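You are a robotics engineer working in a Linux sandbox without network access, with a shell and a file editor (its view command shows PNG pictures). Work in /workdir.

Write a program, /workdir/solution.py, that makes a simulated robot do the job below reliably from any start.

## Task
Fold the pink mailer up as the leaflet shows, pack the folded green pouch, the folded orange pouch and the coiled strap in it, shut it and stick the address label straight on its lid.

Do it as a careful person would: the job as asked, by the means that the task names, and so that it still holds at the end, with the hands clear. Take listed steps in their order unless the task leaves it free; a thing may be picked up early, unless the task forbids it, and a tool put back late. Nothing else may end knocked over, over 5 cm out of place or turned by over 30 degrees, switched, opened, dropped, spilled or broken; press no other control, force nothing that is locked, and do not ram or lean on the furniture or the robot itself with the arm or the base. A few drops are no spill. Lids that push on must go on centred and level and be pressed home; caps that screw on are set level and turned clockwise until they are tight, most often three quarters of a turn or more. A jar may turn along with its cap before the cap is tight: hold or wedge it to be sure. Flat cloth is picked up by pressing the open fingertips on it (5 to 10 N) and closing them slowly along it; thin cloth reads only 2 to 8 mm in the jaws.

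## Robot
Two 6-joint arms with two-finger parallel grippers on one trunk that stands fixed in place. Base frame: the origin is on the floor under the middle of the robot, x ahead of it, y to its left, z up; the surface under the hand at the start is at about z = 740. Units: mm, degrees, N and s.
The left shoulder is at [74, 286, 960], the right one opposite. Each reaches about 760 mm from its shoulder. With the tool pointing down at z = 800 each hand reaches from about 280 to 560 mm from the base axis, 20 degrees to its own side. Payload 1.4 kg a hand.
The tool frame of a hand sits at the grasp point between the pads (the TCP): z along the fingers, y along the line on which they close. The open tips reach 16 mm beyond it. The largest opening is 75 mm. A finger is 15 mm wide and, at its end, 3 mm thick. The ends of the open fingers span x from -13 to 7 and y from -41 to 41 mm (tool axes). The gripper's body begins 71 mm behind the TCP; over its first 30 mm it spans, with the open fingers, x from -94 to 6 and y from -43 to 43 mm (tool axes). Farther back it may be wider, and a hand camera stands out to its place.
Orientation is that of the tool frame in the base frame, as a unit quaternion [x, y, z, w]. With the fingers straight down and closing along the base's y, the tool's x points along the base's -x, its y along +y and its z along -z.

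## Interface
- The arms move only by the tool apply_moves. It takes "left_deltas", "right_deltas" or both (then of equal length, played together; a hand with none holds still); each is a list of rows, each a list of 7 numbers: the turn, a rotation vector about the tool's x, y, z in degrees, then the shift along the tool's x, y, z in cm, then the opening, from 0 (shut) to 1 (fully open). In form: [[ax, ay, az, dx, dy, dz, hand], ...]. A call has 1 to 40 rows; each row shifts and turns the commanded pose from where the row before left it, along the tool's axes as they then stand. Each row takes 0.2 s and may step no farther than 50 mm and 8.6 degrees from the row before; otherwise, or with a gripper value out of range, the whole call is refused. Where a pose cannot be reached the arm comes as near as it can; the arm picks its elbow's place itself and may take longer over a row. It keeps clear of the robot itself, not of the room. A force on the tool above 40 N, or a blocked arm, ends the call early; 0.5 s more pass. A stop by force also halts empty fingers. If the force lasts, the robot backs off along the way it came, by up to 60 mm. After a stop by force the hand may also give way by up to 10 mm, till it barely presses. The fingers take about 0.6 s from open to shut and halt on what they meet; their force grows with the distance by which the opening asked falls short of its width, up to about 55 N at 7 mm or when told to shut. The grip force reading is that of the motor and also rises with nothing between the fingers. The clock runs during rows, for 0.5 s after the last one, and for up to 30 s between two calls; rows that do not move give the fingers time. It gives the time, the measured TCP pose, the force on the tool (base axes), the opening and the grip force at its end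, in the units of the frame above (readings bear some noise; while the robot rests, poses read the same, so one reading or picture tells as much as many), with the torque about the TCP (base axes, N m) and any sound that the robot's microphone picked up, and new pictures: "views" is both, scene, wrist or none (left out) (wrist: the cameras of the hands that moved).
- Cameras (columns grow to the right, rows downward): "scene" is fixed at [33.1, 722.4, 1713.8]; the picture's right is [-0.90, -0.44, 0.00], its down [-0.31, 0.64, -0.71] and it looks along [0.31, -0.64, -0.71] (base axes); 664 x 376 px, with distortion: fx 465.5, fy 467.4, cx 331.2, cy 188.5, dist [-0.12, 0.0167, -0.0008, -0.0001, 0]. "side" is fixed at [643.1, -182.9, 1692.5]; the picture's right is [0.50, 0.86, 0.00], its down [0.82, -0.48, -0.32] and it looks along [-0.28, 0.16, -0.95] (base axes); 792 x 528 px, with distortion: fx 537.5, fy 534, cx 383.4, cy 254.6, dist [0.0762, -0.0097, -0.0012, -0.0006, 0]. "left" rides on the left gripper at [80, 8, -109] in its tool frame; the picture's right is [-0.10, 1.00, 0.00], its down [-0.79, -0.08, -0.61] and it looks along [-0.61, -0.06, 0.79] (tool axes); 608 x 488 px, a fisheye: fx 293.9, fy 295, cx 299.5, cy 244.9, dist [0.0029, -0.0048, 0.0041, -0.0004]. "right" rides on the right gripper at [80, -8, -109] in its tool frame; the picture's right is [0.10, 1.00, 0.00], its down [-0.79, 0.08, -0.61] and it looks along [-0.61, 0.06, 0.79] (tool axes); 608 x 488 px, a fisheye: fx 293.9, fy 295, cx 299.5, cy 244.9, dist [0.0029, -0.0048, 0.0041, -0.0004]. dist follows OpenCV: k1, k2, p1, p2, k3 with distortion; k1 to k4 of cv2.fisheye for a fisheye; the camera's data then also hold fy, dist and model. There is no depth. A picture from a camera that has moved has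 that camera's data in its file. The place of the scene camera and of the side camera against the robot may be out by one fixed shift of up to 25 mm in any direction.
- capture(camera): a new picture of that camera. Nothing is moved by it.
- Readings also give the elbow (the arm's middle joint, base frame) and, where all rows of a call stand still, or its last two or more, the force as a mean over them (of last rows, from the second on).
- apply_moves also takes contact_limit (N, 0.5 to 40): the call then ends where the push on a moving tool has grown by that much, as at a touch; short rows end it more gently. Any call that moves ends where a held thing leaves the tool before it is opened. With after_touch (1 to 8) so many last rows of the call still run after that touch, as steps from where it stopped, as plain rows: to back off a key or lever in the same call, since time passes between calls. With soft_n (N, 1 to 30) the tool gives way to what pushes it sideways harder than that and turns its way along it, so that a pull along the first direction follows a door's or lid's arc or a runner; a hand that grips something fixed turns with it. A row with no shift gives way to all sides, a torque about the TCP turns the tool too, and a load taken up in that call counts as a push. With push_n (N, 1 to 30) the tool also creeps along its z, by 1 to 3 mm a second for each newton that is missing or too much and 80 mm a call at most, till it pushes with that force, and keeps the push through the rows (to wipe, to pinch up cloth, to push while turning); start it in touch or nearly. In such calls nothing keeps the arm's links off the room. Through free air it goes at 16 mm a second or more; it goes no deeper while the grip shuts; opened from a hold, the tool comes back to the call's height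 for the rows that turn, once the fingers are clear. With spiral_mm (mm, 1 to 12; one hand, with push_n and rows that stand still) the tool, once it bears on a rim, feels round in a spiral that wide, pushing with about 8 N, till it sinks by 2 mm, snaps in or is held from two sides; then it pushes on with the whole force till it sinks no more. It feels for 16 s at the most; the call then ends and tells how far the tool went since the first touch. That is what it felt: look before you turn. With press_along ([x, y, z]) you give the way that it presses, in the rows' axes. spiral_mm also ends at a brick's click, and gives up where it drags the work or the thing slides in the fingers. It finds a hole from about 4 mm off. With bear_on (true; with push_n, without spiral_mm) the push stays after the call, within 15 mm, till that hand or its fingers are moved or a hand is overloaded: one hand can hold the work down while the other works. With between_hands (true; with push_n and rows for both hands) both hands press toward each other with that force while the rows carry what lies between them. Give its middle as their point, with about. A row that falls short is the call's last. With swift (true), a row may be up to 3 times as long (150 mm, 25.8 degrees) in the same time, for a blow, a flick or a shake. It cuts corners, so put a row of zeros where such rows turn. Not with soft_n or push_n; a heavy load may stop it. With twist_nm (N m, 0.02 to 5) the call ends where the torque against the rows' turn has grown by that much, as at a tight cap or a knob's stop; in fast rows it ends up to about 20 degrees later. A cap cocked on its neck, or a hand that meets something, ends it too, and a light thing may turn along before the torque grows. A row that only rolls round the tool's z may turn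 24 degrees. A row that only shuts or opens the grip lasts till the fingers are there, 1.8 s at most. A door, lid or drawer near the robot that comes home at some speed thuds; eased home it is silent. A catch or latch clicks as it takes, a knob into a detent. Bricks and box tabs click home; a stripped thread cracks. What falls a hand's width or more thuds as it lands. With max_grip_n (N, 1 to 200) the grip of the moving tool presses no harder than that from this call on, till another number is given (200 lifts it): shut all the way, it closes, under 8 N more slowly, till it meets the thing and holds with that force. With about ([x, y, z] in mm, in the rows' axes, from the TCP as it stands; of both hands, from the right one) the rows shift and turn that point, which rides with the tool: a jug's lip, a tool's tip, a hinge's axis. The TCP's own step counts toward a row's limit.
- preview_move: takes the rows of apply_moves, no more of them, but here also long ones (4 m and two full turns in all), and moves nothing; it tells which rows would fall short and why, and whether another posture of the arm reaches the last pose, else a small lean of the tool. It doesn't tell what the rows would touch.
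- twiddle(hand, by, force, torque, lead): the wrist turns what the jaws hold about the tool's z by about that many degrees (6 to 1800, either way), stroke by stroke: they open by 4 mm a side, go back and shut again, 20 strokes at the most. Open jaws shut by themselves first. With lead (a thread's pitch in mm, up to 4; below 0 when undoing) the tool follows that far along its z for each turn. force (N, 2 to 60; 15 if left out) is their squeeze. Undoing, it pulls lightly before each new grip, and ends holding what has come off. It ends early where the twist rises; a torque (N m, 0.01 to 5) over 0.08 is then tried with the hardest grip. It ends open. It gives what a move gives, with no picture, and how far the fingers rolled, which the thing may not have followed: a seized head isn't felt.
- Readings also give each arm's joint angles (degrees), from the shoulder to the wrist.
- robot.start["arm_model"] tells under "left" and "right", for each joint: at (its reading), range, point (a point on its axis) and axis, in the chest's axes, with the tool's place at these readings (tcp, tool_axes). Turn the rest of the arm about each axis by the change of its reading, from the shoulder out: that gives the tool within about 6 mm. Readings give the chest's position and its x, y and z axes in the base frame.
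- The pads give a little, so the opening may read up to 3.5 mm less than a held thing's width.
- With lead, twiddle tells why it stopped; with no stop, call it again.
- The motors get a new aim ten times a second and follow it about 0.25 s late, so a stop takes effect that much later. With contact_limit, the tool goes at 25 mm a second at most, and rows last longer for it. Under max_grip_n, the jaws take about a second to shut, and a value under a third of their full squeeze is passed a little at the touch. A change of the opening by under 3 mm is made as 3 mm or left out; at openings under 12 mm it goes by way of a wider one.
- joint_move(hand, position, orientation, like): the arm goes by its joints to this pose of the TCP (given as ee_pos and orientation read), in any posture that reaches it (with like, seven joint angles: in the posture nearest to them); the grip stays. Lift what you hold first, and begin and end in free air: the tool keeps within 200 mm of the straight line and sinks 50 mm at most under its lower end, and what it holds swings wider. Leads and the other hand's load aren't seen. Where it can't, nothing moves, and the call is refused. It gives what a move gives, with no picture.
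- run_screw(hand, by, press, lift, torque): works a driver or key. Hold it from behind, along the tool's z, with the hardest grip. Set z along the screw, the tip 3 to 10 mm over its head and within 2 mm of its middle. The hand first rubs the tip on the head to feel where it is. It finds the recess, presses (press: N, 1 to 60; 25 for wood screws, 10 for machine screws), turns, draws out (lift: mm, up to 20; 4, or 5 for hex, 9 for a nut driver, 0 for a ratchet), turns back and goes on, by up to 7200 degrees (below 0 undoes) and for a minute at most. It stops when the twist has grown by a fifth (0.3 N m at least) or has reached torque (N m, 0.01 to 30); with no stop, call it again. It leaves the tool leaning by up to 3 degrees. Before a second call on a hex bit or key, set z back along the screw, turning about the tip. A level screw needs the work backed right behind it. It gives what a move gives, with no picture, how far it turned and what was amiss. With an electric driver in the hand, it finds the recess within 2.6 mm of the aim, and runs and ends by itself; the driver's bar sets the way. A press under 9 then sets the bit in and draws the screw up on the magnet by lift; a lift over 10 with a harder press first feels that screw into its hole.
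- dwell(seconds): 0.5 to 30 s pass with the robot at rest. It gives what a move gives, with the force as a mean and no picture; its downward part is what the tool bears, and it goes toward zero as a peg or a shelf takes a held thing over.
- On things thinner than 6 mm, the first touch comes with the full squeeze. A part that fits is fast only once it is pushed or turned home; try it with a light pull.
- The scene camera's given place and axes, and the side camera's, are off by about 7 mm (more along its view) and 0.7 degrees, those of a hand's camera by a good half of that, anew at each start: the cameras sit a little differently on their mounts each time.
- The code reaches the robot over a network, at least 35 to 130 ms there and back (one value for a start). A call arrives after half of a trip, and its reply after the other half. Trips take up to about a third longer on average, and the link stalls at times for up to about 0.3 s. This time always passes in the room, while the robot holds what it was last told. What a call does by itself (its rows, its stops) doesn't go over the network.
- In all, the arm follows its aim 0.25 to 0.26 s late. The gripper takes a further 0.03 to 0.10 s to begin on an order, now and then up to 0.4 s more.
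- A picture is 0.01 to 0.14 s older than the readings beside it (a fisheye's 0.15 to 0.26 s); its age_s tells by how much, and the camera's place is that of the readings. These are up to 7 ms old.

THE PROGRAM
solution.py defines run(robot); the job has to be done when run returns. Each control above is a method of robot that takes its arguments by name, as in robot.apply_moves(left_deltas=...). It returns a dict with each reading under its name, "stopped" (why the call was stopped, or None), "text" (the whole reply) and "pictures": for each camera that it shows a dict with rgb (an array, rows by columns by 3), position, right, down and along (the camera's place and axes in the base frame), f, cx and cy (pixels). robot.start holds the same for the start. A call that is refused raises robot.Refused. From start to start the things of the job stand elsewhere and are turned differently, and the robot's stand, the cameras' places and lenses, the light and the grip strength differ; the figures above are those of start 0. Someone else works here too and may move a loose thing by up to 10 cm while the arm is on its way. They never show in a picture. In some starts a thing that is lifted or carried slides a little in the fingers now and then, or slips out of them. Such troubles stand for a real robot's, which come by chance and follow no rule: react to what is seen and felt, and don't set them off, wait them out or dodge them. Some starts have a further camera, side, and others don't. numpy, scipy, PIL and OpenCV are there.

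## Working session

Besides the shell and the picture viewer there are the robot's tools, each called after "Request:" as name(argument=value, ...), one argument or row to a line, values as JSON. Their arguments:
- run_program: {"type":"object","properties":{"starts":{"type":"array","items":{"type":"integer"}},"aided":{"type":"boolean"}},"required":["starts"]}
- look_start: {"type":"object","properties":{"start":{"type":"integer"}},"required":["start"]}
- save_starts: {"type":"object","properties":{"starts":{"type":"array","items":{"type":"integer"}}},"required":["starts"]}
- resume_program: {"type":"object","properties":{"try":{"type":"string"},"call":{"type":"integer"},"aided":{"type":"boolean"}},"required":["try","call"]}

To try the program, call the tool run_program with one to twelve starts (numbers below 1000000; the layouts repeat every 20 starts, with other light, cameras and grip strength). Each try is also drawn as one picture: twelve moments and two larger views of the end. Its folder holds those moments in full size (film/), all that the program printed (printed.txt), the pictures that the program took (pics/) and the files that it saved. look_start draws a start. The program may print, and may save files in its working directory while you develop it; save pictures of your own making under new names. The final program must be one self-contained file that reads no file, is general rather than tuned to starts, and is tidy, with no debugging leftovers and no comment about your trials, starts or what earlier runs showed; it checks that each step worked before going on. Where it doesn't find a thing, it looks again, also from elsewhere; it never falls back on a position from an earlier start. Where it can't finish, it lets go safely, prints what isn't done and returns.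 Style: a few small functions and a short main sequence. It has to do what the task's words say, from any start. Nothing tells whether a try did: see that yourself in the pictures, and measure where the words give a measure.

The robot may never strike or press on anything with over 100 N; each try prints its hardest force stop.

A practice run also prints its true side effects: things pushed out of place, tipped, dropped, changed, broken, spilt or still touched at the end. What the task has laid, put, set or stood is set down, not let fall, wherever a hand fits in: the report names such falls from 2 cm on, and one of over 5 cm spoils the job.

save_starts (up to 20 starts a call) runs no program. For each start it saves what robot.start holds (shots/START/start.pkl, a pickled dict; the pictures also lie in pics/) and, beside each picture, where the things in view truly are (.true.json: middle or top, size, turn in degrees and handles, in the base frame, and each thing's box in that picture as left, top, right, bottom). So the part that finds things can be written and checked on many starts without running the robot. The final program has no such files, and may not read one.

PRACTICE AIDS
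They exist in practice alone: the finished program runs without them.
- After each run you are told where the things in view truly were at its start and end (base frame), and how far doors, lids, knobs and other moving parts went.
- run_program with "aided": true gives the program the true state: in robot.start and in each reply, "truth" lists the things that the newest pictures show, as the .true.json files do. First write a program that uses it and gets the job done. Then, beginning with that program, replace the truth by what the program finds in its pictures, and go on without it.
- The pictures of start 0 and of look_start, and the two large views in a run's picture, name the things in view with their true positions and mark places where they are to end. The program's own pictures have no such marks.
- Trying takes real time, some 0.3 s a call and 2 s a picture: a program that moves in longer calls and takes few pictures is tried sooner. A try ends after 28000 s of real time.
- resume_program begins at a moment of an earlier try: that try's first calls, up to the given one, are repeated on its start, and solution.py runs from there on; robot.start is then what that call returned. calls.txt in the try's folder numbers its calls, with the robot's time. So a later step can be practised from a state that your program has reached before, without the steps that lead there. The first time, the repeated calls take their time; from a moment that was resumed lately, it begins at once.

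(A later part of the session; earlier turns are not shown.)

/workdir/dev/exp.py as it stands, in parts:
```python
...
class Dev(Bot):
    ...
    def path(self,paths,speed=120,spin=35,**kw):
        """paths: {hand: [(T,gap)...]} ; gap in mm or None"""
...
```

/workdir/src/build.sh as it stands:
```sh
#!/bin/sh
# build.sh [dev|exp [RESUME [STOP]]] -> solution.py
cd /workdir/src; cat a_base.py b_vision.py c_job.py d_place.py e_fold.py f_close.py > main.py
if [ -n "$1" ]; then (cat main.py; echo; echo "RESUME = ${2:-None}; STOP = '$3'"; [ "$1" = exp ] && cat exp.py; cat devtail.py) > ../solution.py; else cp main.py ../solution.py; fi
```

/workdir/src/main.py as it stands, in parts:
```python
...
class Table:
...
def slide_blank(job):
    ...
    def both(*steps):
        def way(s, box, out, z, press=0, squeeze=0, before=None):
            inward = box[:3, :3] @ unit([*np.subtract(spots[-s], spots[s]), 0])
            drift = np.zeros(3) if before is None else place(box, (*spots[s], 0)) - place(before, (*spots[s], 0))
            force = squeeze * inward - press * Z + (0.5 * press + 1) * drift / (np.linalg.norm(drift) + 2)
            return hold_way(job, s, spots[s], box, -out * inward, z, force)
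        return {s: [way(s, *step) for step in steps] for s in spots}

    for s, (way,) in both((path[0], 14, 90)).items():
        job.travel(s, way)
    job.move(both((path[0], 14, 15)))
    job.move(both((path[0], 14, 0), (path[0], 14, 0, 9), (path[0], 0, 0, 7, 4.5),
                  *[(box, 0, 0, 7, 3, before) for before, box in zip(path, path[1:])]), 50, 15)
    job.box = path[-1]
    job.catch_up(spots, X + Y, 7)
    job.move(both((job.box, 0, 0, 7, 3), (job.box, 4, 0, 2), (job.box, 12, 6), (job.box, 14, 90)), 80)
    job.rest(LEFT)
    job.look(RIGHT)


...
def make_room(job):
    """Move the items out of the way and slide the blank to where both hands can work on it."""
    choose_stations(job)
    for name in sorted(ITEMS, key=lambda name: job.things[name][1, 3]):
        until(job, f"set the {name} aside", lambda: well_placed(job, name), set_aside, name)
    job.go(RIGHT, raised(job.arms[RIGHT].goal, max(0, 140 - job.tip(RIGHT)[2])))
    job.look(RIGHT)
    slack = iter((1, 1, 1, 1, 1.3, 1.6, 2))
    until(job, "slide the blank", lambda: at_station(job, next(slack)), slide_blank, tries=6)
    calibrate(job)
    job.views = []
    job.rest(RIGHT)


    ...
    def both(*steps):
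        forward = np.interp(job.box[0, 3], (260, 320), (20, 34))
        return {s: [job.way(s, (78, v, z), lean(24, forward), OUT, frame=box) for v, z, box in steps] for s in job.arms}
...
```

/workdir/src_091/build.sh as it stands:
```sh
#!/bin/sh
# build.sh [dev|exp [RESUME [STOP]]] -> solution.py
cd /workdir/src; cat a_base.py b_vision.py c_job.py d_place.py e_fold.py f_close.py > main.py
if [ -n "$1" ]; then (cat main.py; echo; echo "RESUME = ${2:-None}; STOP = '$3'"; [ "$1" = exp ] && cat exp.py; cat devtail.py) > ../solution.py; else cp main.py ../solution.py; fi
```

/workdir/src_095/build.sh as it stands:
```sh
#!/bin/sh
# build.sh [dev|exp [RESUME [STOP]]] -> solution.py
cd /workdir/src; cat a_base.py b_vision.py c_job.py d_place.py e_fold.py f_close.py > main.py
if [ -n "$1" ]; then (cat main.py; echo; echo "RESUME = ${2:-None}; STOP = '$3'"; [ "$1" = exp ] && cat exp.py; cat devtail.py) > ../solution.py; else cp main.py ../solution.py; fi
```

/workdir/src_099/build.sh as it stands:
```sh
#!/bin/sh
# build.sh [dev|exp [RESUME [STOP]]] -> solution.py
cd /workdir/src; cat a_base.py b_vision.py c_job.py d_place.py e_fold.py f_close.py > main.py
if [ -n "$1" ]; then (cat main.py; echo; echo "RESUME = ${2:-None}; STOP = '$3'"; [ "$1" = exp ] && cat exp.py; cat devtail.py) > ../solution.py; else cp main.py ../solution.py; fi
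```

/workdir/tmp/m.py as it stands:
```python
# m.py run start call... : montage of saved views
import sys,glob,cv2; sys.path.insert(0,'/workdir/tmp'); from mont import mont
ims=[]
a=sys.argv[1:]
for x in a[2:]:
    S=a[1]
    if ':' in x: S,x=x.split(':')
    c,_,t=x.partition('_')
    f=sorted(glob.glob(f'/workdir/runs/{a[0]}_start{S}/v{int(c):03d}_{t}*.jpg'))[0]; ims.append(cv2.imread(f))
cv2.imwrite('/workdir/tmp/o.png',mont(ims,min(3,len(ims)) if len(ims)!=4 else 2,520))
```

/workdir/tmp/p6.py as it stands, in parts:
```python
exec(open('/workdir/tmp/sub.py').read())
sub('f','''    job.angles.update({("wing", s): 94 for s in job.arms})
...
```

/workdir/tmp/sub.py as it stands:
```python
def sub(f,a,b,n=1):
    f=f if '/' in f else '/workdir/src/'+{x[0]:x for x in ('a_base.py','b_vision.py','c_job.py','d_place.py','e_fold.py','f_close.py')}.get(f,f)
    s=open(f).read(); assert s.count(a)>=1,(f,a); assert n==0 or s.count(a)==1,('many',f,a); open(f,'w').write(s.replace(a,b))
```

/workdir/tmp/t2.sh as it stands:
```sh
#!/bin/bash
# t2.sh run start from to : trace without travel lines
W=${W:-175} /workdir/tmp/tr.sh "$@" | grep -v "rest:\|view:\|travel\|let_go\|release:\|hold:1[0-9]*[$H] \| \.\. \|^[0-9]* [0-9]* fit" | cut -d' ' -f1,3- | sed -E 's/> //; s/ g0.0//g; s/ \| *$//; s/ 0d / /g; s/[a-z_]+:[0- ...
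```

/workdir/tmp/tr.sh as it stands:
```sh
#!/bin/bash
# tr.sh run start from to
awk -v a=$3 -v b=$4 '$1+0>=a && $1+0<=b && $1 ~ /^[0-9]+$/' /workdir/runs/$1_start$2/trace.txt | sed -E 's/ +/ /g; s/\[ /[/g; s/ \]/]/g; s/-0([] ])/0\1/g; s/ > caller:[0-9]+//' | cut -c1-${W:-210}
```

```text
truly, at the end (base frame, mm): pink mailer middle [415.0, -31.0, 741.0], turned -92.0 degrees; folded green pouch middle [425.0, -12.0, 752.0], turned -90.0 degrees; pink mailer inside top [419.0, -32.0, 743.0], turned -92.0 degrees; folded orange pouch middle [426.0, -13.0, 770.0], turned 86.0 degrees; coiled strap middle [423.0, -87.0, 752.0], turned 10.0 degrees; address label middle [410.0, -53.0, 802.0], turned -90.0 degrees; pink mailer right wall top middle [411.0, -124.0, 803.0], turned to 89.0 degrees (shut 90.0, open 0.0); pink mailer left wall top middle [419.0, 61.0, 803.0], turned to 85.2 degrees (shut 90.0, open 0.0); pink mailer right outer wall middle [411.0, -127.0, 772.0], turned to 89.5 degrees (shut 90.0, open 0.0); pink mailer right lid wing middle [412.0, -115.0, 778.0], turned to 93.4 degrees (shut 90.0, open 0.0); pink mailer right front ear middle [380.0, -123.0, 771.0], turned to 89.5 degrees (shut 90.0, open 0.0); pink mailer left front ear middle [388.0, 62.0, 771.0], turned to 89.5 degrees (shut 90.0, open 0.0); pink mailer left outer wall middle [420.0, 64.0, 772.0], turned to 89.6 degrees (shut 90.0, open 0.0); pink mailer right inner wall middle [412.0, -120.0, 773.0], turned to 90.3 degrees (shut 90.0, open 0.0); pink mailer left lid wing middle [420.0, 50.0, 778.0], turned to 96.2 degrees (shut 90.0, open 0.0); pink mailer left inner wall middle [419.0, 57.0, 773.0], turned to 94.1 degrees (shut 90.0, open 0.0)
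truly, parts that move: pink mailer front wall turns from 90 (shut) to 0 (open) degrees: -0 at the start, -0 to 147.1 on the way, 89.2 at the end; pink mailer left front ear turns from 90 (shut) to 0 (open) degrees: -0 at the start, -28 to 153.7 on the way, 89.5 at the end; pink mailer left outer wall turns from 90 (shut) to 0 (open) degrees: -0 at the start, -0.1 to 90.4 on the way, 89.6 at the end; pink mailer left wall top turns from 90 (shut) to 0 (open) degrees: 0 at the start, -0.4 to 98.9 on the way, 85.2 at the end; pink mailer right front ear turns from 90 (shut) to 0 (open) degrees: -0 at the start, -28 to 155.3 on the way, 89.5 at the end; pink mailer left inner wall turns from 90 (shut) to 0 (open) degrees: 0 at the start, 0 to 110.8 on the way, 94.1 at the end; pink mailer back wall turns from 90 (shut) to 0 (open) degrees: -0 at the start, -0 to 156.5 on the way, 91.2 at the end; pink mailer left back ear turns from 90 (shut) to 0 (open) degrees: 0 at the start, -58.8 to 149.5 on the way, 89.5 at the end
The mailer is folded, packed, shut and labelled.

start 73: the program ran to its end; ended at 1097 s after 630 calls; force stops 0; side effects: none; picture: runs/099_start73/film.png
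truly, at the start (base frame, mm): pink mailer middle [328.0, 44.0, 741.0], turned -49.0 degrees; folded green pouch middle [425.0, -292.0, 749.0], turned -15.0 degrees; pink mailer inside top [331.0, 46.0, 743.0], turned -49.0 degrees; folded orange pouch middle [245.0, -319.0, 749.0], turned 27.0 degrees; coiled strap middle [283.0, -223.0, 749.0], turned -165.0 degrees; address label middle [467.0, 376.0, 815.0], turned -89.0 degrees; pink mailer right front ear middle [340.0, -101.0, 741.0], turned to -0.0 degrees (shut 90.0, open 0.0); pink mailer left back ear middle [315.0, 188.0, 741.0], turned to 0.0 degrees (shut 90.0, open 0.0); pink mailer back wall middle [393.0, 101.0, 741.0], turned to -0.0 degrees (shut 90.0, open 0.0); pink mailer left outer wall middle [245.0, 139.0, 741.0], turned to -0.0 degrees (shut 90.0, open 0.0); pink mailer right inner wall middle [455.0, -102.0, 741.0], turned to 0.0 degrees (shut 90.0, open 0.0); pink mailer right wall top middle [433.0, -77.0, 741.0], turned to 0.0 degrees (shut 90.0, open 0.0); pink mailer left wall top middle [222.0, 165.0, 741.0], turned to 0.0 degrees (shut 90.0, open 0.0); pink mailer right outer wall middle [411.0, -52.0, 741.0], turned to -0.0 degrees (shut 90.0, open 0.0); pink mailer left front ear middle [186.0, 76.0, 741.0], turned to -0.0 degrees (shut 90.0, open 0.0); pink mailer left inner wall middle [200.0, 190.0, 741.0], turned to 0.0 degrees (shut 90.0, open 0.0)
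truly, at the end (base frame, mm): pink mailer middle [415.0, 4.0, 741.0], turned -92.0 degrees; folded green pouch middle [424.0, 26.0, 752.0], turned 88.0 degrees; pink mailer inside top [419.0, 4.0, 743.0], turned -92.0 degrees; folded orange pouch middle [424.0, 24.0, 770.0], turned 88.0 degrees; coiled strap middle [426.0, -46.0, 752.0], turned 43.0 degrees; address label middle [416.0, -18.0, 802.0], turned -93.0 degrees; pink mailer left wall top middle [418.0, 96.0, 803.0], turned to 90.2 degrees (shut 90.0, open 0.0); pink mailer right wall top middle [413.0, -89.0, 803.0], turned to 88.8 degrees (shut 90.0, open 0.0); pink mailer left front ear middle [386.0, 97.0, 771.0], turned to 89.5 degrees (shut 90.0, open 0.0); pink mailer left outer wall middle [418.0, 100.0, 772.0], turned to 89.5 degrees (shut 90.0, open 0.0); pink mailer right outer wall middle [412.0, -92.0, 772.0], turned to 89.5 degrees (shut 90.0, open 0.0); pink mailer left lid wing middle [418.0, 86.0, 778.0], turned to 94.8 degrees (shut 90.0, open 0.0); pink mailer right front ear middle [381.0, -88.0, 771.0], turned to 89.5 degrees (shut 90.0, open 0.0); pink mailer right lid wing middle [413.0, -79.0, 778.0], turned to 94.4 degrees (shut 90.0, open 0.0); pink mailer left inner wall middle [417.0, 93.0, 772.0], turned to 89.2 degrees (shut 90.0, open 0.0); pink mailer right inner wall middle [413.0, -85.0, 773.0], turned to 90.5 degrees (shut 90.0, open 0.0)
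truly, parts that move: pink mailer right front ear turns from 90 (shut) to 0 (open) degrees: -0 at the start, -32.9 to 155.3 on the way, 89.5 at the end; pink mailer left back ear turns from 90 (shut) to 0 (open) degrees: 0 at the start, -32 to 152.6 on the way, 89.5 at the end; pink mailer back wall turns from 90 (shut) to 0 (open) degrees: -0 at the start, -0 to 149.1 on the way, 91.2 at the end; pink mailer left outer wall turns from 90 (shut) to 0 (open) degrees: -0 at the start, -0.1 to 91 on the way, 89.5 at the end; pink mailer right inner wall turns from 90 (shut) to 0 (open) degrees: 0 at the start, 0 to 106.3 on the way, 90.5 at the end; pink mailer right wall top turns from 90 (shut) to 0 (open) degrees: 0 at the start, -0.1 to 99 on the way, 88.8 at the end; pink mailer left wall top turns from 90 (shut) to 0 (open) degrees: 0 at the start, 0 to 98.9 on the way, 90.2 at the end; pink mailer right outer wall turns from 90 (shut) to 0 (open) degrees: -0 at the start, -0.1 to 90.4 on the way, 89.5 at the end
The mailer is folded, packed, shut and labelled.

start 74: the program ran to its end; ended at 1095 s after 650 calls; force stops 0; side effects: none; picture: runs/099_start74/film.png
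truly, at the start (base frame, mm): pink mailer middle [431.0, 176.0, 741.0], turned -72.0 degrees; folded green pouch middle [508.0, -114.0, 749.0], turned 164.0 degrees; pink mailer inside top [435.0, 177.0, 743.0], turned -72.0 degrees; folded orange pouch middle [662.0, -55.0, 749.0], turned 115.0 degrees; coiled strap middle [311.0, -196.0, 749.0], turned 137.0 degrees; address label middle [676.0, 428.0, 815.0], turned -87.0 degrees; pink mailer right front ear middle [385.0, 38.0, 741.0], turned to -0.0 degrees (shut 90.0, open 0.0); pink mailer front wall middle [348.0, 150.0, 741.0], turned to 0.0 degrees (shut 90.0, open 0.0); pink mailer right inner wall middle [490.0, -8.0, 741.0], turned to 0.0 degrees (shut 90.0, open 0.0); pink mailer left front ear middle [313.0, 262.0, 741.0], turned to -0.0 degrees (shut 90.0, open 0.0); pink mailer right wall top middle [479.0, 23.0, 741.0], turned to 0.0 degrees (shut 90.0, open 0.0); pink mailer right outer wall middle [469.0, 56.0, 741.0], turned to -0.0 degrees (shut 90.0, open 0.0); pink mailer left outer wall middle [392.0, 297.0, 741.0], turned to -0.0 degrees (shut 90.0, open 0.0); pink mailer left wall top middle [382.0, 329.0, 741.0], turned to 0.0 degrees (shut 90.0, open 0.0); pink mailer left inner wall middle [372.0, 361.0, 741.0], turned to 0.0 degrees (shut 90.0, open 0.0); pink mailer back wall middle [514.0, 203.0, 741.0], turned to -0.0 degrees (shut 90.0, open 0.0)
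truly, at the end (base frame, mm): pink mailer middle [427.0, 0.0, 741.0], turned -97.0 degrees; folded green pouch middle [439.0, 16.0, 752.0], turned -96.0 degrees; pink mailer inside top [431.0, 0.0, 743.0], turned -97.0 degrees; folded orange pouch middle [434.0, 15.0, 770.0], turned -98.0 degrees; coiled strap middle [430.0, -56.0, 752.0], turned -18.0 degrees; address label middle [424.0, -23.0, 802.0], turned -97.0 degrees; pink mailer right wall top middle [414.0, -92.0, 803.0], turned to 84.5 degrees (shut 90.0, open 0.0); pink mailer left wall top middle [439.0, 92.0, 803.0], turned to 85.2 degrees (shut 90.0, open 0.0); pink mailer right outer wall middle [414.0, -95.0, 772.0], turned to 89.6 degrees (shut 90.0, open 0.0); pink mailer right lid wing middle [416.0, -82.0, 778.0], turned to 95.3 degrees (shut 90.0, open 0.0); pink mailer right inner wall middle [415.0, -88.0, 773.0], turned to 94.8 degrees (shut 90.0, open 0.0); pink mailer right front ear middle [383.0, -87.0, 771.0], turned to 89.5 degrees (shut 90.0, open 0.0); pink mailer right back ear middle [445.0, -96.0, 770.0], turned to 89.5 degrees (shut 90.0, open 0.0); pink mailer left front ear middle [407.0, 96.0, 771.0], turned to 89.5 degrees (shut 90.0, open 0.0); pink mailer left outer wall middle [439.0, 95.0, 772.0], turned to 89.6 degrees (shut 90.0, open 0.0); pink mailer left lid wing middle [438.0, 83.0, 778.0], turned to 92.6 degrees (shut 90.0, open 0.0)
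truly, parts that move: pink mailer right front ear turns from 90 (shut) to 0 (open) degrees: -0 at the start, -31.9 to 154.5 on the way, 89.5 at the end; pink mailer front wall turns from 90 (shut) to 0 (open) degrees: 0 at the start, 0 to 148 on the way, 89.3 at the end; pink mailer right inner wall turns from 90 (shut) to 0 (open) degrees: 0 at the start, 0 to 108.5 on the way, 94.8 at the end; pink mailer left front ear turns from 90 (shut) to 0 (open) degrees: -0 at the start, -31.9 to 151.4 on the way, 89.5 at the end; pink mailer right wall top turns from 90 (shut) to 0 (open) degrees: 0 at the start, 0 to 98.8 on the way, 84.5 at the end; pink mailer right outer wall turns from 90 (shut) to 0 (open) degrees: -0 at the start, -0.1 to 90.4 on the way, 89.6 at the end; pink mailer left outer wall turns from 90 (shut) to 0 (open) degrees: -0 at the start, -0.1 to 91.6 on the way, 89.6 at the end; pink mailer left wall top turns from 90 (shut) to 0 (open) degrees: 0 at the start, 0 to 97.8 on the way, 85.2 at the end
The mailer is folded, packed, shut and labelled.

start 76: the program ran to its end; ended at 1047 s after 625 calls; force stops 0; side effects: none; picture: runs/099_start76/film.png
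truly, at the start (base frame, mm): pink mailer middle [354.0, 82.0, 741.0], turned -103.0 degrees; folded green pouch middle [510.0, -167.0, 749.0], turned -38.0 degrees; pink mailer inside top [358.0, 81.0, 743.0], turned -103.0 degrees; folded orange pouch middle [474.0, -340.0, 749.0], turned 120.0 degrees; coiled strap middle [265.0, -231.0, 749.0], turned 19.0 degrees; address label middle [471.0, 352.0, 815.0], turned -121.0 degrees; pink mailer right inner wall middle [311.0, -106.0, 741.0], turned to 0.0 degrees (shut 90.0, open 0.0); pink mailer front wall middle [270.0, 102.0, 741.0], turned to 0.0 degrees (shut 90.0, open 0.0); pink mailer right wall top middle [318.0, -74.0, 741.0], turned to 0.0 degrees (shut 90.0, open 0.0); pink mailer right outer wall middle [326.0, -41.0, 741.0], turned to -0.0 degrees (shut 90.0, open 0.0); pink mailer left front ear middle [297.0, 216.0, 741.0], turned to -0.0 degrees (shut 90.0, open 0.0); pink mailer left outer wall middle [383.0, 205.0, 741.0], turned to -0.0 degrees (shut 90.0, open 0.0); pink mailer right back ear middle [411.0, -51.0, 741.0], turned to 0.0 degrees (shut 90.0, open 0.0); pink mailer right front ear middle [244.0, -13.0, 741.0], turned to -0.0 degrees (shut 90.0, open 0.0); pink mailer back wall middle [439.0, 63.0, 741.0], turned to -0.0 degrees (shut 90.0, open 0.0); pink mailer left wall top middle [390.0, 238.0, 741.0], turned to 0.0 degrees (shut 90.0, open 0.0)
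truly, at the end (base frame, mm): pink mailer middle [445.0, -66.0, 741.0], turned -112.0 degrees; folded green pouch middle [463.0, -48.0, 752.0], turned 67.0 degrees; pink mailer inside top [449.0, -68.0, 743.0], turned -112.0 degrees; folded orange pouch middle [460.0, -46.0, 770.0], turned -114.0 degrees; coiled strap middle [440.0, -114.0, 752.0], turned -133.0 degrees; address label middle [437.0, -88.0, 802.0], turned -112.0 degrees; pink mailer right wall top middle [410.0, -152.0, 803.0], turned to 83.2 degrees (shut 90.0, open 0.0); pink mailer left wall top middle [481.0, 20.0, 803.0], turned to 80.2 degrees (shut 90.0, open 0.0); pink mailer left front ear middle [451.0, 32.0, 771.0], turned to 89.5 degrees (shut 90.0, open 0.0); pink mailer right back ear middle [438.0, -163.0, 770.0], turned to 89.5 degrees (shut 90.0, open 0.0); pink mailer right outer wall middle [409.0, -155.0, 772.0], turned to 89.6 degrees (shut 90.0, open 0.0); pink mailer right lid wing middle [414.0, -143.0, 778.0], turned to 94.1 degrees (shut 90.0, open 0.0); pink mailer right inner wall middle [411.0, -148.0, 773.0], turned to 96.1 degrees (shut 90.0, open 0.0); pink mailer left outer wall middle [482.0, 23.0, 772.0], turned to 89.6 degrees (shut 90.0, open 0.0); pink mailer left lid wing middle [477.0, 10.0, 778.0], turned to 94.3 degrees (shut 90.0, open 0.0); pink mailer left inner wall middle [479.0, 16.0, 774.0], turned to 99.0 degrees (shut 90.0, open 0.0)
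truly, parts that move: pink mailer right inner wall turns from 90 (shut) to 0 (open) degrees: 0 at the start, 0 to 106.5 on the way, 96.1 at the end; pink mailer front wall turns from 90 (shut) to 0 (open) degrees: 0 at the start, 0 to 151.2 on the way, 89.2 at the end; pink mailer right wall top turns from 90 (shut) to 0 (open) degrees: 0 at the start, 0 to 99.1 on the way, 83.2 at the end; pink mailer right outer wall turns from 90 (shut) to 0 (open) degrees: -0 at the start, -0.1 to 90.4 on the way, 89.6 at the end; pink mailer left front ear turns from 90 (shut) to 0 (open) degrees: -0 at the start, -45.6 to 154.7 on the way, 89.5 at the end; pink mailer left outer wall turns from 90 (shut) to 0 (open) degrees: -0 at the start, -0.1 to 91.2 on the way, 89.6 at the end; pink mailer right back ear turns from 90 (shut) to 0 (open) degrees: 0 at the start, -58.7 to 149.8 on the way, 89.5 at the end; pink mailer right front ear turns from 90 (shut) to 0 (open) degrees: -0 at the start, -45.6 to 159.3 on the way, 89.5 at the end
The mailer is folded, packed, shut and labelled.
```

```bash
cd /workdir; awk '$1>=95' runs/099_start45/log.txt | cut -c1-150; echo; grep "stations\|SLIDE\|look" runs/095_start45/log.txt | head -14 | cut -c1-120; W=200 bash tmp/t2.sh 099 45 150 191
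```

```text
 97   113  picked strap 0.67 (619,-229,0) err(-9,28,-158) (619,-229,160) (22, 0, 0, 75) 38.8
107   125 look (416,-109,19) err(-16,-5,-3)
107   125 SLIDE_BLANK
121   154  look (370,-132,-63) err(3,-17,-3)
121   154 SLIDE_BLANK
134   173  look (328,-111,-84) err(6,-14,-3)
134   173 SLIDE_BLANK
148   191  look (329,-105,-84) err(6,-14,-3)
148   191 SLIDE_BLANK
161   209  look (333,-95,-83) err(7,-13,-2)
161   209 SLIDE_BLANK
174   227  look (337,-90,-85) err(6,-13,-3)
174   227 SLIDE_BLANK
187   245  look (339,-92,-87) err(8,-12,-2)
191   247 END cpu 6 (339,-92,-87) err(8,-12,-2)

 66    70 stations (335,-120,-90) (395,-120,-90)
106   123 look (418,-109,19) err(-15,-6,-3)
106   123 SLIDE_BLANK
122   152  look (382,-149,-59) err(3,-16,-3)
122   152 SLIDE_BLANK
136   173  look (333,-120,-89) err(8,-12,-3)
186   244  look (331,-118,-90) err(8,-14,-3) Rinn=9
197   266  look (333,-119,-89) err(12,-13,-2) Linn=8
217   308  look (336,-108,-84) err(6,-15,-3) back=35 Linn=6
235   349  look (337,-109,-84) err(8,-14,-3) back=89 Rbe=-12 Lbe=-25[-13]
242   360  look (393,-108,-89) err(13,-14,-3) back=76 Lfe=0 Lbe=-25
260   394  look (401,-109,-90) err(16,-11,-2) front=46 back=73 Rinn=12[8] Lbe=-19
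277   427  look (404,-107,-92) err(15,-10,-3) front=85 Rfe=-12 Linn=8 Lfe=-15 Lbe=-13
279   428  look (401,-106,-92) err(14,-13,-3) back=74 Rinn=10 Rfe=-1[-14] Rbe=-9 Linn=7 Lfe=-13
151 slide_blank:1097 | r [119 122 18] e[1 2 3] F[-1 2 1] | l [-119 120 20] e[-1 0 5] F[-2 -2 0]
152 slide_blank:1098 | r [123 119 0] e[-9 7 0] 2d F[-4 5 8] | l [-111 117 2] e[-37 -17 2] 8d F[-15 -7 16]
153 catch_up:777 | r [94 125 0] e[-10 5 0] 1d F[-4 1 6] | l [-68 125 7] e[36 5 7] 7d F[-1 -3 1] | box=(344, -100, -83, 0)
154 catch_up:777 | r [95 125 0] e[-9 5 0] 1d F[-6 3 7] | l [-67 127 7] e[37 7 7] 7d F[1 0 1] | box=(345, -100, -83, 0)
155 catch_up:777 | r [97 124 -1] e[-7 4 -1] 1d F[-5 1 7] | l [-69 128 6] e[35 8 6] 7d F[2 0 2]
156 catch_up:777 | r [99 123 -1] e[-5 3 -1] 1d F[-7 1 9] | l [-72 129 6] e[32 9 6] 7d F[3 0 3] | box=(346, -98, -83, 0)
157 slide_blank:1102 | r [114 120 86] e[-4 0 -4] 1d F[0 -1 -1] | l [-119 117 85] e[-1 -3 -5] 1d F[0 0 -2] | box=(345, -86, -81, 0)
161 look (333,-95,-83) err(7,-13,-2)
161 SLIDE_BLANK
164 slide_blank:1097 | r [119 123 17] e[1 3 2] F[0 -1 1] | l [-119 118 21] e[-1 -2 6] F[0 0 1]
165 slide_blank:1098 | r [120 119 1] e[-23 12 1] 4d F[-5 2 7] | l [-98 116 2] e[-34 -14 2] 8d F[-12 -3 13] | box=(345, -92, -82, 0)
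166 catch_up:777 | r [85 127 0] e[-19 7 0] 3d F[-5 1 7] | l [-66 118 8] e[38 -2 8] 7d F[-2 -2 1] | box=(347, -96, -83, 0)
167 catch_up:777 | r [86 128 0] e[-18 8 0] 3d F[-7 2 7] | l [-65 120 7] e[39 0 7] 7d F[2 2 2]
168 catch_up:777 | r [90 126 0] e[-14 6 0] 3d F[-6 2 7] | l [-67 121 6] e[37 1 6] 7d F[1 -1 3] | box=(348, -96, -83, 0)
169 catch_up:777 | r [96 124 -1] e[-8 4 -1] 2d F[-7 3 8] | l [-68 121 6] e[36 1 6] 7d F[2 0 5] | box=(348, -95, -83, 0)
170 slide_blank:1102 | r [115 119 84] e[-3 -1 -6] 1d F[0 -1 -2] | l [-118 116 87] e[0 -4 -3] 1d F[2 3 -1] | box=(349, -82, -82, 0)
174 look (337,-90,-85) err(6,-13,-3)
174 SLIDE_BLANK
177 slide_blank:1097 | r [116 122 19] e[-2 2 4] F[0 1 1] | l [-118 121 19] e[0 1 4] F[0 0 0]
178 slide_blank:1098 | r [121 119 0] e[-23 13 0] 4d F[-5 3 8] | l [-100 116 2] e[-37 -8 2] 8d F[-12 -3 13]
179 catch_up:777 | r [90 127 0] e[-14 7 0] 3d F[-4 1 7] | l [-66 113 7] e[38 -7 7] 7d F[-3 -1 3] | box=(349, -98, -85, 0)
180 catch_up:777 | r [92 126 0] e[-12 6 0] 2d F[-4 1 6] | l [-65 114 6] e[39 -6 6] 7d F[-1 -1 4] | box=(349, -99, -85, 0)
181 catch_up:777 | r [96 125 0] e[-8 5 0] 2d F[-6 3 7] | l [-67 115 6] e[37 -5 6] 7d F[0 -2 4]
182 catch_up:777 | r [100 123 -1] e[-4 3 -1] 1d F[-6 2 8] | l [-69 117 6] e[35 -3 6] 7d F[1 -1 3] | box=(350, -96, -85, 0)
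183 slide_blank:1102 | r [115 119 85] e[-3 -1 -5] 1d F[-1 -1 -2] | l [-117 117 86] e[1 -3 -4] 1d F[-2 -3 0] | box=(351, -83, -85, 0)
187 look (339,-92,-87) err(8,-12,-2)
191 END cpu 6 (339,-92,-87) err(8,-12,-2)
```

```bash
cd /workdir; grep "stations" runs/099_start45/log.txt; W=200 bash tmp/t2.sh 099 45 107 150; ls runs/099_start45/film | tail -5; python - <<'E'
import cv2,glob
f=sorted(glob.glob('/workdir/runs/099_start45/film/*'))
print(len(f), cv2.imread(f[-1]).shape)
E
python tmp/m.py 099 45 134 187
```

```text
 65    70 stations (335,-120,-90) (395,-120,-90)
107 look (416,-109,19) err(-16,-5,-3)
107 SLIDE_BLANK
110 slide_blank:1097 | r [5 -125 19] e[1 0 4] 1d F[-3 0 2] | l [-88 238 15] e[1 -2 0] 1d F[0 1 1]
111 slide_blank:1098 | r [-139 -17 3] e[45 -56 3] 4d F[1 -5 6] | l [123 154 5] e[-41 104 5] 17d F[-6 7 12] | box=(396, -106, -35, 0)
112 slide_blank:1098 | r [-157 50 4] e[26 10 4] 5d F[0 -2 4] | l [151 46 5] e[-13 -4 5] 2d F[-1 6 10] | box=(382, -121, -60, 0)
113 catch_up:777 | r [-16 -89 4] e[-16 22 4] 5d F[1 1 7] | l [-79 215 5] e[7 -11 5] 2d F[-4 -2 11]
114 catch_up:777 | r [-16 -90 4] e[-16 21 4] 5d F[0 3 7] | l [-80 216 5] e[6 -10 5] 2d F[-5 -5 11]
115 catch_up:777 | r [-16 -92 3] e[-16 19 3] 5d F[0 4 8] | l [-82 218 5] e[4 -8 5] 1d F[-3 -5 12]
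116 catch_up:777 | r [-17 -94 4] e[-17 17 4] 5d F[-2 3 6] | l [-83 219 5] e[3 -7 5] 1d F[-3 -5 11]
117 slide_blank:1102 | r [4 -125 87] e[0 -1 -3] F[0 0 -1] | l [-91 237 84] e[-1 -3 -6] 1d F[1 0 -2] | box=(383, -121, -60, 0)
121 look (370,-132,-63) err(3,-17,-3)
121 SLIDE_BLANK
124 slide_blank:1097 | r [117 123 17] e[-1 3 2] F[0 0 0] | l [-115 119 19] e[3 -1 4] F[0 0 1]
125 slide_blank:1098 | r [110 52 0] e[-11 19 0] 4d F[0 8 6] | l [-39 120 6] e[25 -9 6] 5d F[-6 -1 4] | box=(349, -116, -78, 0)
126 catch_up:777 | r [87 129 0] e[-17 9 0] 4d F[-3 3 6] | l [-78 124 6] e[26 4 6] 5d F[-1 -1 4] | box=(348, -115, -79, 0)
127 catch_up:777 | r [88 127 -1] e[-16 7 -1] 3d F[-4 5 7] | l [-80 124 6] e[24 4 6] 5d F[1 0 5] | box=(347, -114, -80, 0)
128 catch_up:777 | r [90 126 -1] e[-14 6 -1] 3d F[-5 5 8] | l [-82 125 6] e[22 5 6] 5d F[-1 -2 5] | box=(346, -114, -80, 0)
129 catch_up:777 | r [94 122 -1] e[-10 2 -1] 2d F[-6 4 7] | l [-83 125 6] e[21 5 6] 5d F[2 0 6] | box=(344, -111, -81, 0)
130 slide_blank:1102 | r [116 118 86] e[-2 -2 -4] 1d F[0 0 -1] | l [-117 118 84] e[1 -2 -6] 1d F[0 0 -1] | box=(341, -103, -81, 0)
134 look (328,-111,-84) err(6,-14,-3)
134 SLIDE_BLANK
137 slide_blank:1097 | r [119 121 17] e[1 1 2] 1d F[1 -4 2] | l [-116 121 19] e[2 1 4] 1d F[2 3 0]
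138 slide_blank:1098 | r [119 118 0] e[-7 4 0] 1d F[-3 2 8] | l [-110 118 2] e[-29 -19 2] 7d F[-12 -6 14]
139 catch_up:777 | r [97 122 0] e[-7 2 0] 1d F[-4 1 6] | l [-72 128 7] e[32 8 7] 7d F[-2 -2 4] | box=(344, -107, -83, 0)
140 catch_up:777 | r [98 122 0] e[-6 2 0] 1d F[-6 0 9] | l [-72 130 7] e[32 10 7] 8d F[1 1 2]
141 catch_up:777 | r [98 122 0] e[-6 2 0] 1d F[-5 0 8] | l [-72 131 6] e[32 11 6] 7d F[2 1 3]
142 catch_up:777 | r [98 122 0] e[-6 2 0] 1d F[-6 2 8] | l [-74 131 6] e[30 11 6] 7d F[3 2 3]
143 slide_blank:1102 | r [114 118 85] e[-4 -2 -5] 1d F[0 0 -1] | l [-120 117 86] e[-2 -3 -4] 1d F[-1 -1 -1] | box=(342, -97, -81, 0)
148 look (329,-105,-84) err(6,-14,-3)
148 SLIDE_BLANK
07_127s.png
08_158s.png
09_190s.png
10_224s.png
11_247s.png
12 (400, 640, 3)
```

View /workdir/runs/099_start45/film.png

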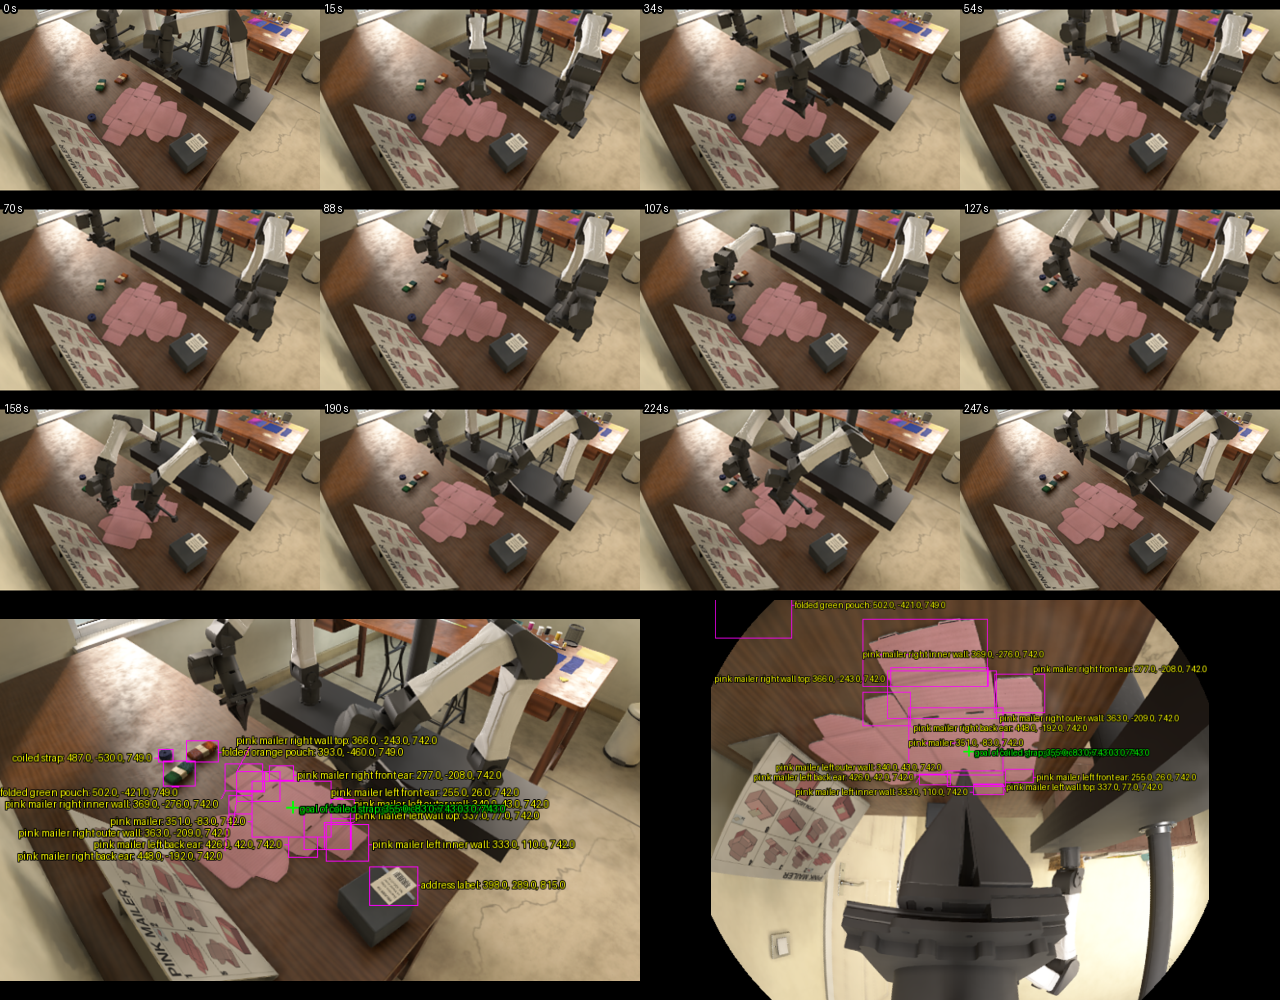

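```bash
cd /workdir; cat > tmp/sl.py <<'E'
import sys,glob,re
for run in sys.argv[1:]:
  for d in sorted(glob.glob(f'/workdir/runs/{run}_start*')):
    out=[]; st=''; on=False; last=None
    for l in open(d+'/trace.txt'):
        if 'stations' in l: st=l.split()[3]
        if 'SLIDE_BLANK' in l: on=True; rec=[]
        if on and re.search(r'> (slide_blank|catch_up)',l) and l.count('|')>=3:
            h=re.findall(r'\[([^]]*)\] e\[([^]]*)\] \d+d F\[([^]]*)\]',l)
            rec.append([[[round(float(x)) for x in p.split()] for p in hh] for hh in h])
        if on and ' look ' in l:
            on=False; r=rec[-2] if len(rec)>2 else None
            m=rec[1] if len(rec)>2 else None
            out.append((' '.join(f"z{h[0][2]}F{g[2][2]}" for h,g in zip(r,m)) if r else '-')+' '+l.split()[3])
    print(d[-11:],st,' | '.join(out))
E
python tmp/sl.py 095 099
```

```text
095_start40 (335,-150,-90) z1F7 z5F4 (335,-110,-93) | z0F6 z5F4 (333,-121,-93) | z1F6 z4F7 (331,-139,-92)
095_start44 (375,0,-90) z-2F6 z3F6 (384,18,-93) | z-2F8 z0F9 (375,7,-91)
095_start45 (335,-120,-90) z3F8 z5F9 (382,-149,-59) | z-1F6 z4F7 (333,-120,-89)
095_start47 (335,0,-90) z-1F6 z3F3 (340,28,-88) | z0F7 z0F8 (335,10,-88)
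095_start48 (295,-70,-90) 
095_start49 (335,-10,-90) z-1F6 z4F8 (330,54,-95) | z-1F6 z4F7 (333,3,-90) | z-1F7 z2F10 (331,3,-90) | z-1F9 z3F2 (335,-16,-91)
095_start50 (335,-60,-90) z0F6 z4F4 (331,-32,-92) | z0F8 z4F4 (335,-56,-90)
095_start51 (375,0,-90) z-1F6 z3F5 (379,13,-90) | z0F8 z0F8 (372,-1,-89)
095_start54 (335,0,-90) z-2F5 z3F6 (351,52,-92) | z-2F8 z1F7 (337,17,-89) | z-2F9 z2F8 (334,4,-90)
095_start55 (335,0,-90) z-2F8 z4F6 (342,24,-91) | z-2F8 z1F10 (334,15,-90) | z-1F8 z2F8 (331,4,-91)
095_start57 (335,0,-90) z-1F6 z2F6 (345,25,-92) | z-1F7 z-1F7 (334,13,-90) | z-1F8 z1F3 (330,-1,-91)
095_start59 (335,-10,-90) z-2F7 z2F4 (342,36,-95) | z-2F5 z0F6 (333,3,-90) | z-1F8 z0F6 (333,-9,-91)
099_start45 (335,-120,-90) z4F6 z5F12 (370,-132,-63) | z-1F6 z6F4 (328,-111,-84) | z0F8 z6F14 (329,-105,-84) | z-1F8 z6F16 (333,-95,-83) | z-1F7 z6F13 (337,-90,-85) | z-1F8 z6F13 (339,-92,-87)
099_start48 (295,-70,-90) z0F4 z5F7 (297,-39,-91) | z1F7 z2F5 (294,-57,-91) | z1F7 z2F5 (293,-69,-90)
099_start55 (335,0,-90) z-1F7 z4F6 (344,37,-90) | z-1F5 z2F8 (334,12,-89) | z-1F4 z2F10 (334,0,-90)
099_start61 (335,-60,-90) z-1F8 z2F4 (354,-33,-93) | z-1F8 z0F8 (339,-52,-89)
099_start62 (315,-50,-90) z-2F7 z3F5 (326,-20,-92) | z-2F8 z1F7 (313,-44,-89)
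099_start63 (335,0,-90) z0F6 z4F5 (334,58,-93) | z0F9 z2F6 (334,12,-91) | z0F8 z1F6 (330,1,-91)
099_start66 (335,0,-90) z-1F8 z2F8 (336,7,-89)
099_start69 (335,-10,-90) z-3F5 z4F3 (334,52,-93) | z-2F7 z3F4 (332,3,-91) | z-2F8 z3F4 (333,-18,-91)
099_start72 (335,-40,-90) z-1F6 z3F3 (339,-15,-87) | z-1F9 z2F5 (335,-34,-89)
099_start73 (255,0,-90) z-1F6 z3F4 (260,18,-88) | z0F8 z1F13 (258,5,-89)
099_start74 (335,0,-90) z-2F5 z3F6 (349,51,-92) | z-2F6 z1F7 (337,18,-89) | z-2F8 z1F4 (334,9,-89)
099_start76 (325,-50,-90) z1F7 z3F4 (329,7,-97) | z0F9 z1F5 (323,-44,-89)
```

```bash
cd /workdir; cat > tmp/e1.py <<'E'
exec(open('/workdir/tmp/sub.py').read())
sub('d', '''(0.5 * press + 1) * drift''', '''(0.8 * press + 1) * drift''')
sub('d', '''(path[0], 0, 0, 7, 4.5),
                  *[(box, 0, 0, 7, 3, before)''', '''(path[0], 0, 0, 6, 4.5),
                  *[(box, 0, 0, 6, 0.5, before)''')
sub('d', '''both((job.box, 0, 0, 7, 3), (job.box, 4, 0, 2)''', '''both((job.box, 0, 0, 6, 1), (job.box, 4, 0, 2)''')
sub('d', '''iter((1, 1, 1, 1, 1.3, 1.6, 2))''', '''iter((1, 1, 1, 1.3, 1.6, 2, 2.6))''')
E
python tmp/e1.py; sh src/build.sh dev None fold_walls; for S in 63 76 69 74; do grep -m1 SLIDE runs/099_start$S/log.txt; done
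```

```text
104   127 SLIDE_BLANK
103   131 SLIDE_BLANK
107   142 SLIDE_BLANK
118   165 SLIDE_BLANK
```

Request:
resume_program(
  try="099_start45",
  call=107,
  aided=true,
)

```text
start 45: the program ran to its end; ended at 276 s after 112 calls; force stops 1, the hardest at 40 N; side effects: none; picture: runs/100_start45/film.png
truly, at the start (base frame, mm): pink mailer middle [429.0, -98.0, 741.0], turned 22.0 degrees; folded green pouch middle [445.0, -383.0, 749.0], turned -138.0 degrees; pink mailer inside top [428.0, -94.0, 743.0], turned 22.0 degrees; folded orange pouch middle [319.0, -340.0, 749.0], turned 15.0 degrees; coiled strap middle [621.0, -200.0, 749.0], turned 158.0 degrees; address label middle [398.0, 289.0, 815.0], turned -101.0 degrees; pink mailer left lid wing middle [266.0, 23.0, 741.0], turned to 0.0 degrees (shut 90.0, open 0.0); pink mailer left front ear middle [352.0, -221.0, 741.0], turned to -0.0 degrees (shut 90.0, open 0.0); pink mailer left back ear middle [289.0, -62.0, 741.0], turned to 0.0 degrees (shut 90.0, open 0.0); pink mailer lid middle [365.0, 62.0, 741.0], turned to -0.0 degrees (shut 90.0, open 0.0); pink mailer left wall top middle [281.0, -157.0, 741.0], turned to 0.0 degrees (shut 90.0, open 0.0); pink mailer left outer wall middle [312.0, -145.0, 741.0], turned to -0.0 degrees (shut 90.0, open 0.0); pink mailer left inner wall middle [250.0, -170.0, 741.0], turned to 0.0 degrees (shut 90.0, open 0.0); pink mailer back wall middle [397.0, -17.0, 741.0], turned to -0.0 degrees (shut 90.0, open 0.0); pink mailer tuck flap middle [335.0, 138.0, 741.0], turned to -0.0 degrees (shut 90.0, open 0.0); pink mailer front wall middle [462.0, -178.0, 741.0], turned to 0.0 degrees (shut 90.0, open 0.0)
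truly, at the end (base frame, mm): pink mailer middle [351.0, -98.0, 742.0], turned -87.0 degrees; folded green pouch middle [502.0, -421.0, 749.0], turned -166.0 degrees; pink mailer inside top [355.0, -98.0, 743.0], turned -87.0 degrees; folded orange pouch middle [393.0, -460.0, 749.0], turned 3.0 degrees; coiled strap middle [487.0, -530.0, 749.0], turned 177.0 degrees; address label middle [398.0, 289.0, 815.0], turned -101.0 degrees; pink mailer right inner wall middle [361.0, -292.0, 742.0], turned to 0.0 degrees (shut 90.0, open 0.0); pink mailer right wall top middle [359.0, -258.0, 742.0], turned to -0.0 degrees (shut 90.0, open 0.0); pink mailer left inner wall middle [340.0, 95.0, 742.0], turned to 0.0 degrees (shut 90.0, open 0.0); pink mailer left wall top middle [342.0, 62.0, 742.0], turned to -0.0 degrees (shut 90.0, open 0.0); pink mailer right outer wall middle [357.0, -225.0, 742.0], turned to 0.0 degrees (shut 90.0, open 0.0); pink mailer left outer wall middle [344.0, 28.0, 742.0], turned to 0.0 degrees (shut 90.0, open 0.0); pink mailer right front ear middle [271.0, -220.0, 742.0], turned to 0.1 degrees (shut 90.0, open 0.0); pink mailer left front ear middle [259.0, 15.0, 742.0], turned to 0.0 degrees (shut 90.0, open 0.0); pink mailer left back ear middle [430.0, 24.0, 742.0], turned to 0.0 degrees (shut 90.0, open 0.0); pink mailer right back ear middle [442.0, -211.0, 742.0], turned to 0.0 degrees (shut 90.0, open 0.0)
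truly, parts that move: pink mailer left lid wing turns from 90 (shut) to 0 (open) degrees: 0 at the start, 0 to 0.4 on the way, 0.4 at the end; pink mailer left front ear turns from 90 (shut) to 0 (open) degrees: -0 at the start, -0 to -0 on the way, 0 at the end; pink mailer left back ear turns from 90 (shut) to 0 (open) degrees: 0 at the start, 0 to 0.3 on the way, 0 at the end; pink mailer lid turns from 90 (shut) to 0 (open) degrees: -0 at the start, -0 to 0.1 on the way, 0 at the end; pink mailer left wall top turns from 90 (shut) to 0 (open) degrees: 0 at the start, 0 to 0 on the way, -0 at the end; pink mailer left outer wall turns from 90 (shut) to 0 (open) degrees: -0 at the start, -0 to -0 on the way, 0 at the end; pink mailer left inner wall turns from 90 (shut) to 0 (open) degrees: 0 at the start, 0 to 0 on the way, 0 at the end; pink mailer back wall turns from 90 (shut) to 0 (open) degrees: -0 at the start, -0 to -0 on the way, -0 at the end
slide the blank: stopped in row 2 (left hand): the force on the tool passed its limit at 40 N (the readings are from after the stop); the commanded pose is now the measured one
Stopped: dev stop. Not done: fold walls, fold sides, pack, close mailer, label mailer, check lid.
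```

```bash
cd /workdir; python tmp/sl.py 100;  W=200 bash tmp/t2.sh 100 45 107 150
```

```text
100_start45 (335,-120,-90) z3F9 z4F2 (346,-93,-56) | z-1F7 z1F18 (352,-96,-77) | z-1F6 z6F13 (337,-85,-85) | z0F6 z5F6 (339,-107,-90)
107 stations (335,-120,-90) (395,-120,-90)
108 make_room:1245 | r [-124 -148 139] e[0 0 -4] F[1 0 0] | box=(429, -98, 22, 0)
110 look (417,-109,19) err(-16,-6,-3)
110 SLIDE_BLANK
113 slide_blank:1097 | r [4 -125 19] e[1 -1 4] F[-1 0 1] | l [-87 239 17] e[2 0 2] F[-1 0 1]
114 slide_blank:1098 | r [-157 -16 2] e[27 -56 2] 1d F[3 -5 9] | l [154 130 8] e[-9 79 8] 8d F[-1 1 2] | box=(383, -98, -38, 0)
115 slide_blank:1098 | r [-180 45 3] e[4 6 3] 1d F[-1 -2 9] | l [165 33 6] e[1 -18 6] 4d F[-1 6 4] | box=(356, -85, -53, 0)
116 catch_up:777 | r [-7 -110 3] e[-7 1 3] 2d F[3 2 7] | l [-69 231 6] e[17 5 6] 4d F[-1 1 3] | box=(355, -84, -54, 0)
117 catch_up:777 | r [-7 -111 3] e[-7 0 3] 2d F[2 1 9] | l [-70 230 6] e[16 4 6] 4d F[0 2 5]
118 catch_up:777 | r [-7 -111 3] e[-7 0 3] 2d F[1 0 10] | l [-72 230 5] e[14 4 5] 3d F[1 1 5]
119 catch_up:777 | r [-7 -112 3] e[-7 -1 3] 2d F[-1 2 8] | l [-75 230 4] e[11 4 4] 3d F[-1 0 6]
120 slide_blank:1102 | r [3 -124 87] e[0 1 -3] F[1 0 -1] | l [-88 237 83] e[1 -3 -7] 1d F[-1 -2 0] | box=(356, -83, -54, 0)
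124 fit 38 0.33 (344,-97,-72)
126 look (346,-93,-56) err(2,-14,-2)
126 SLIDE_BLANK
129 slide_blank:1097 | r [116 120 16] e[-2 0 1] 1d F[0 2 1] | l [-115 120 17] e[3 0 2] F[1 1 1]
130 slide_blank:1098 | r [165 30 0] e[-5 13 0] 3d F[-3 7 7] | l [-98 119 0] e[-95 -14 0] 21d F[-11 0 18] | box=(337, -85, -59, 0)
131 catch_up:777 | r [100 123 -1] e[-4 3 -1] 2d F[-6 3 8] | l [-175 55 0] e[-71 -65 0] 21d F[-12 -7 18]
132 catch_up:777 | r [104 120 -1] e[0 0 -1] 1d F[-5 4 7] | l [-151 75 1] e[-47 -45 1] 14d F[-12 -11 19] | box=(348, -87, -64, 0)
133 .. catch_up:777 ['stopped in row 2 (left hand): the force on the tool passed its limit at 40 N (the readings are from after the stop); the commanded pose is now the measured one']
133 catch_up:777 | r [107 122 3] e[3 2 3] 1d F[1 -1 0] | l [-124 104 6] e[-20 -16 6] 6d F[1 2 0] | box=(364, -87, -74, 0)
133 TROUBLE stopped in row 2 (left hand): the force on the tool passed its limit at 40 N (the readings are from after the stop); the commanded pose is now the measured one
147 look (352,-96,-77) err(6,-14,-3)
147 SLIDE_BLANK
150 slide_blank:1097 | r [118 122 20] e[0 2 5] 1d F[0 1 2] | l [-117 118 21] e[1 -2 6] 1d F[-1 -1 1]
```

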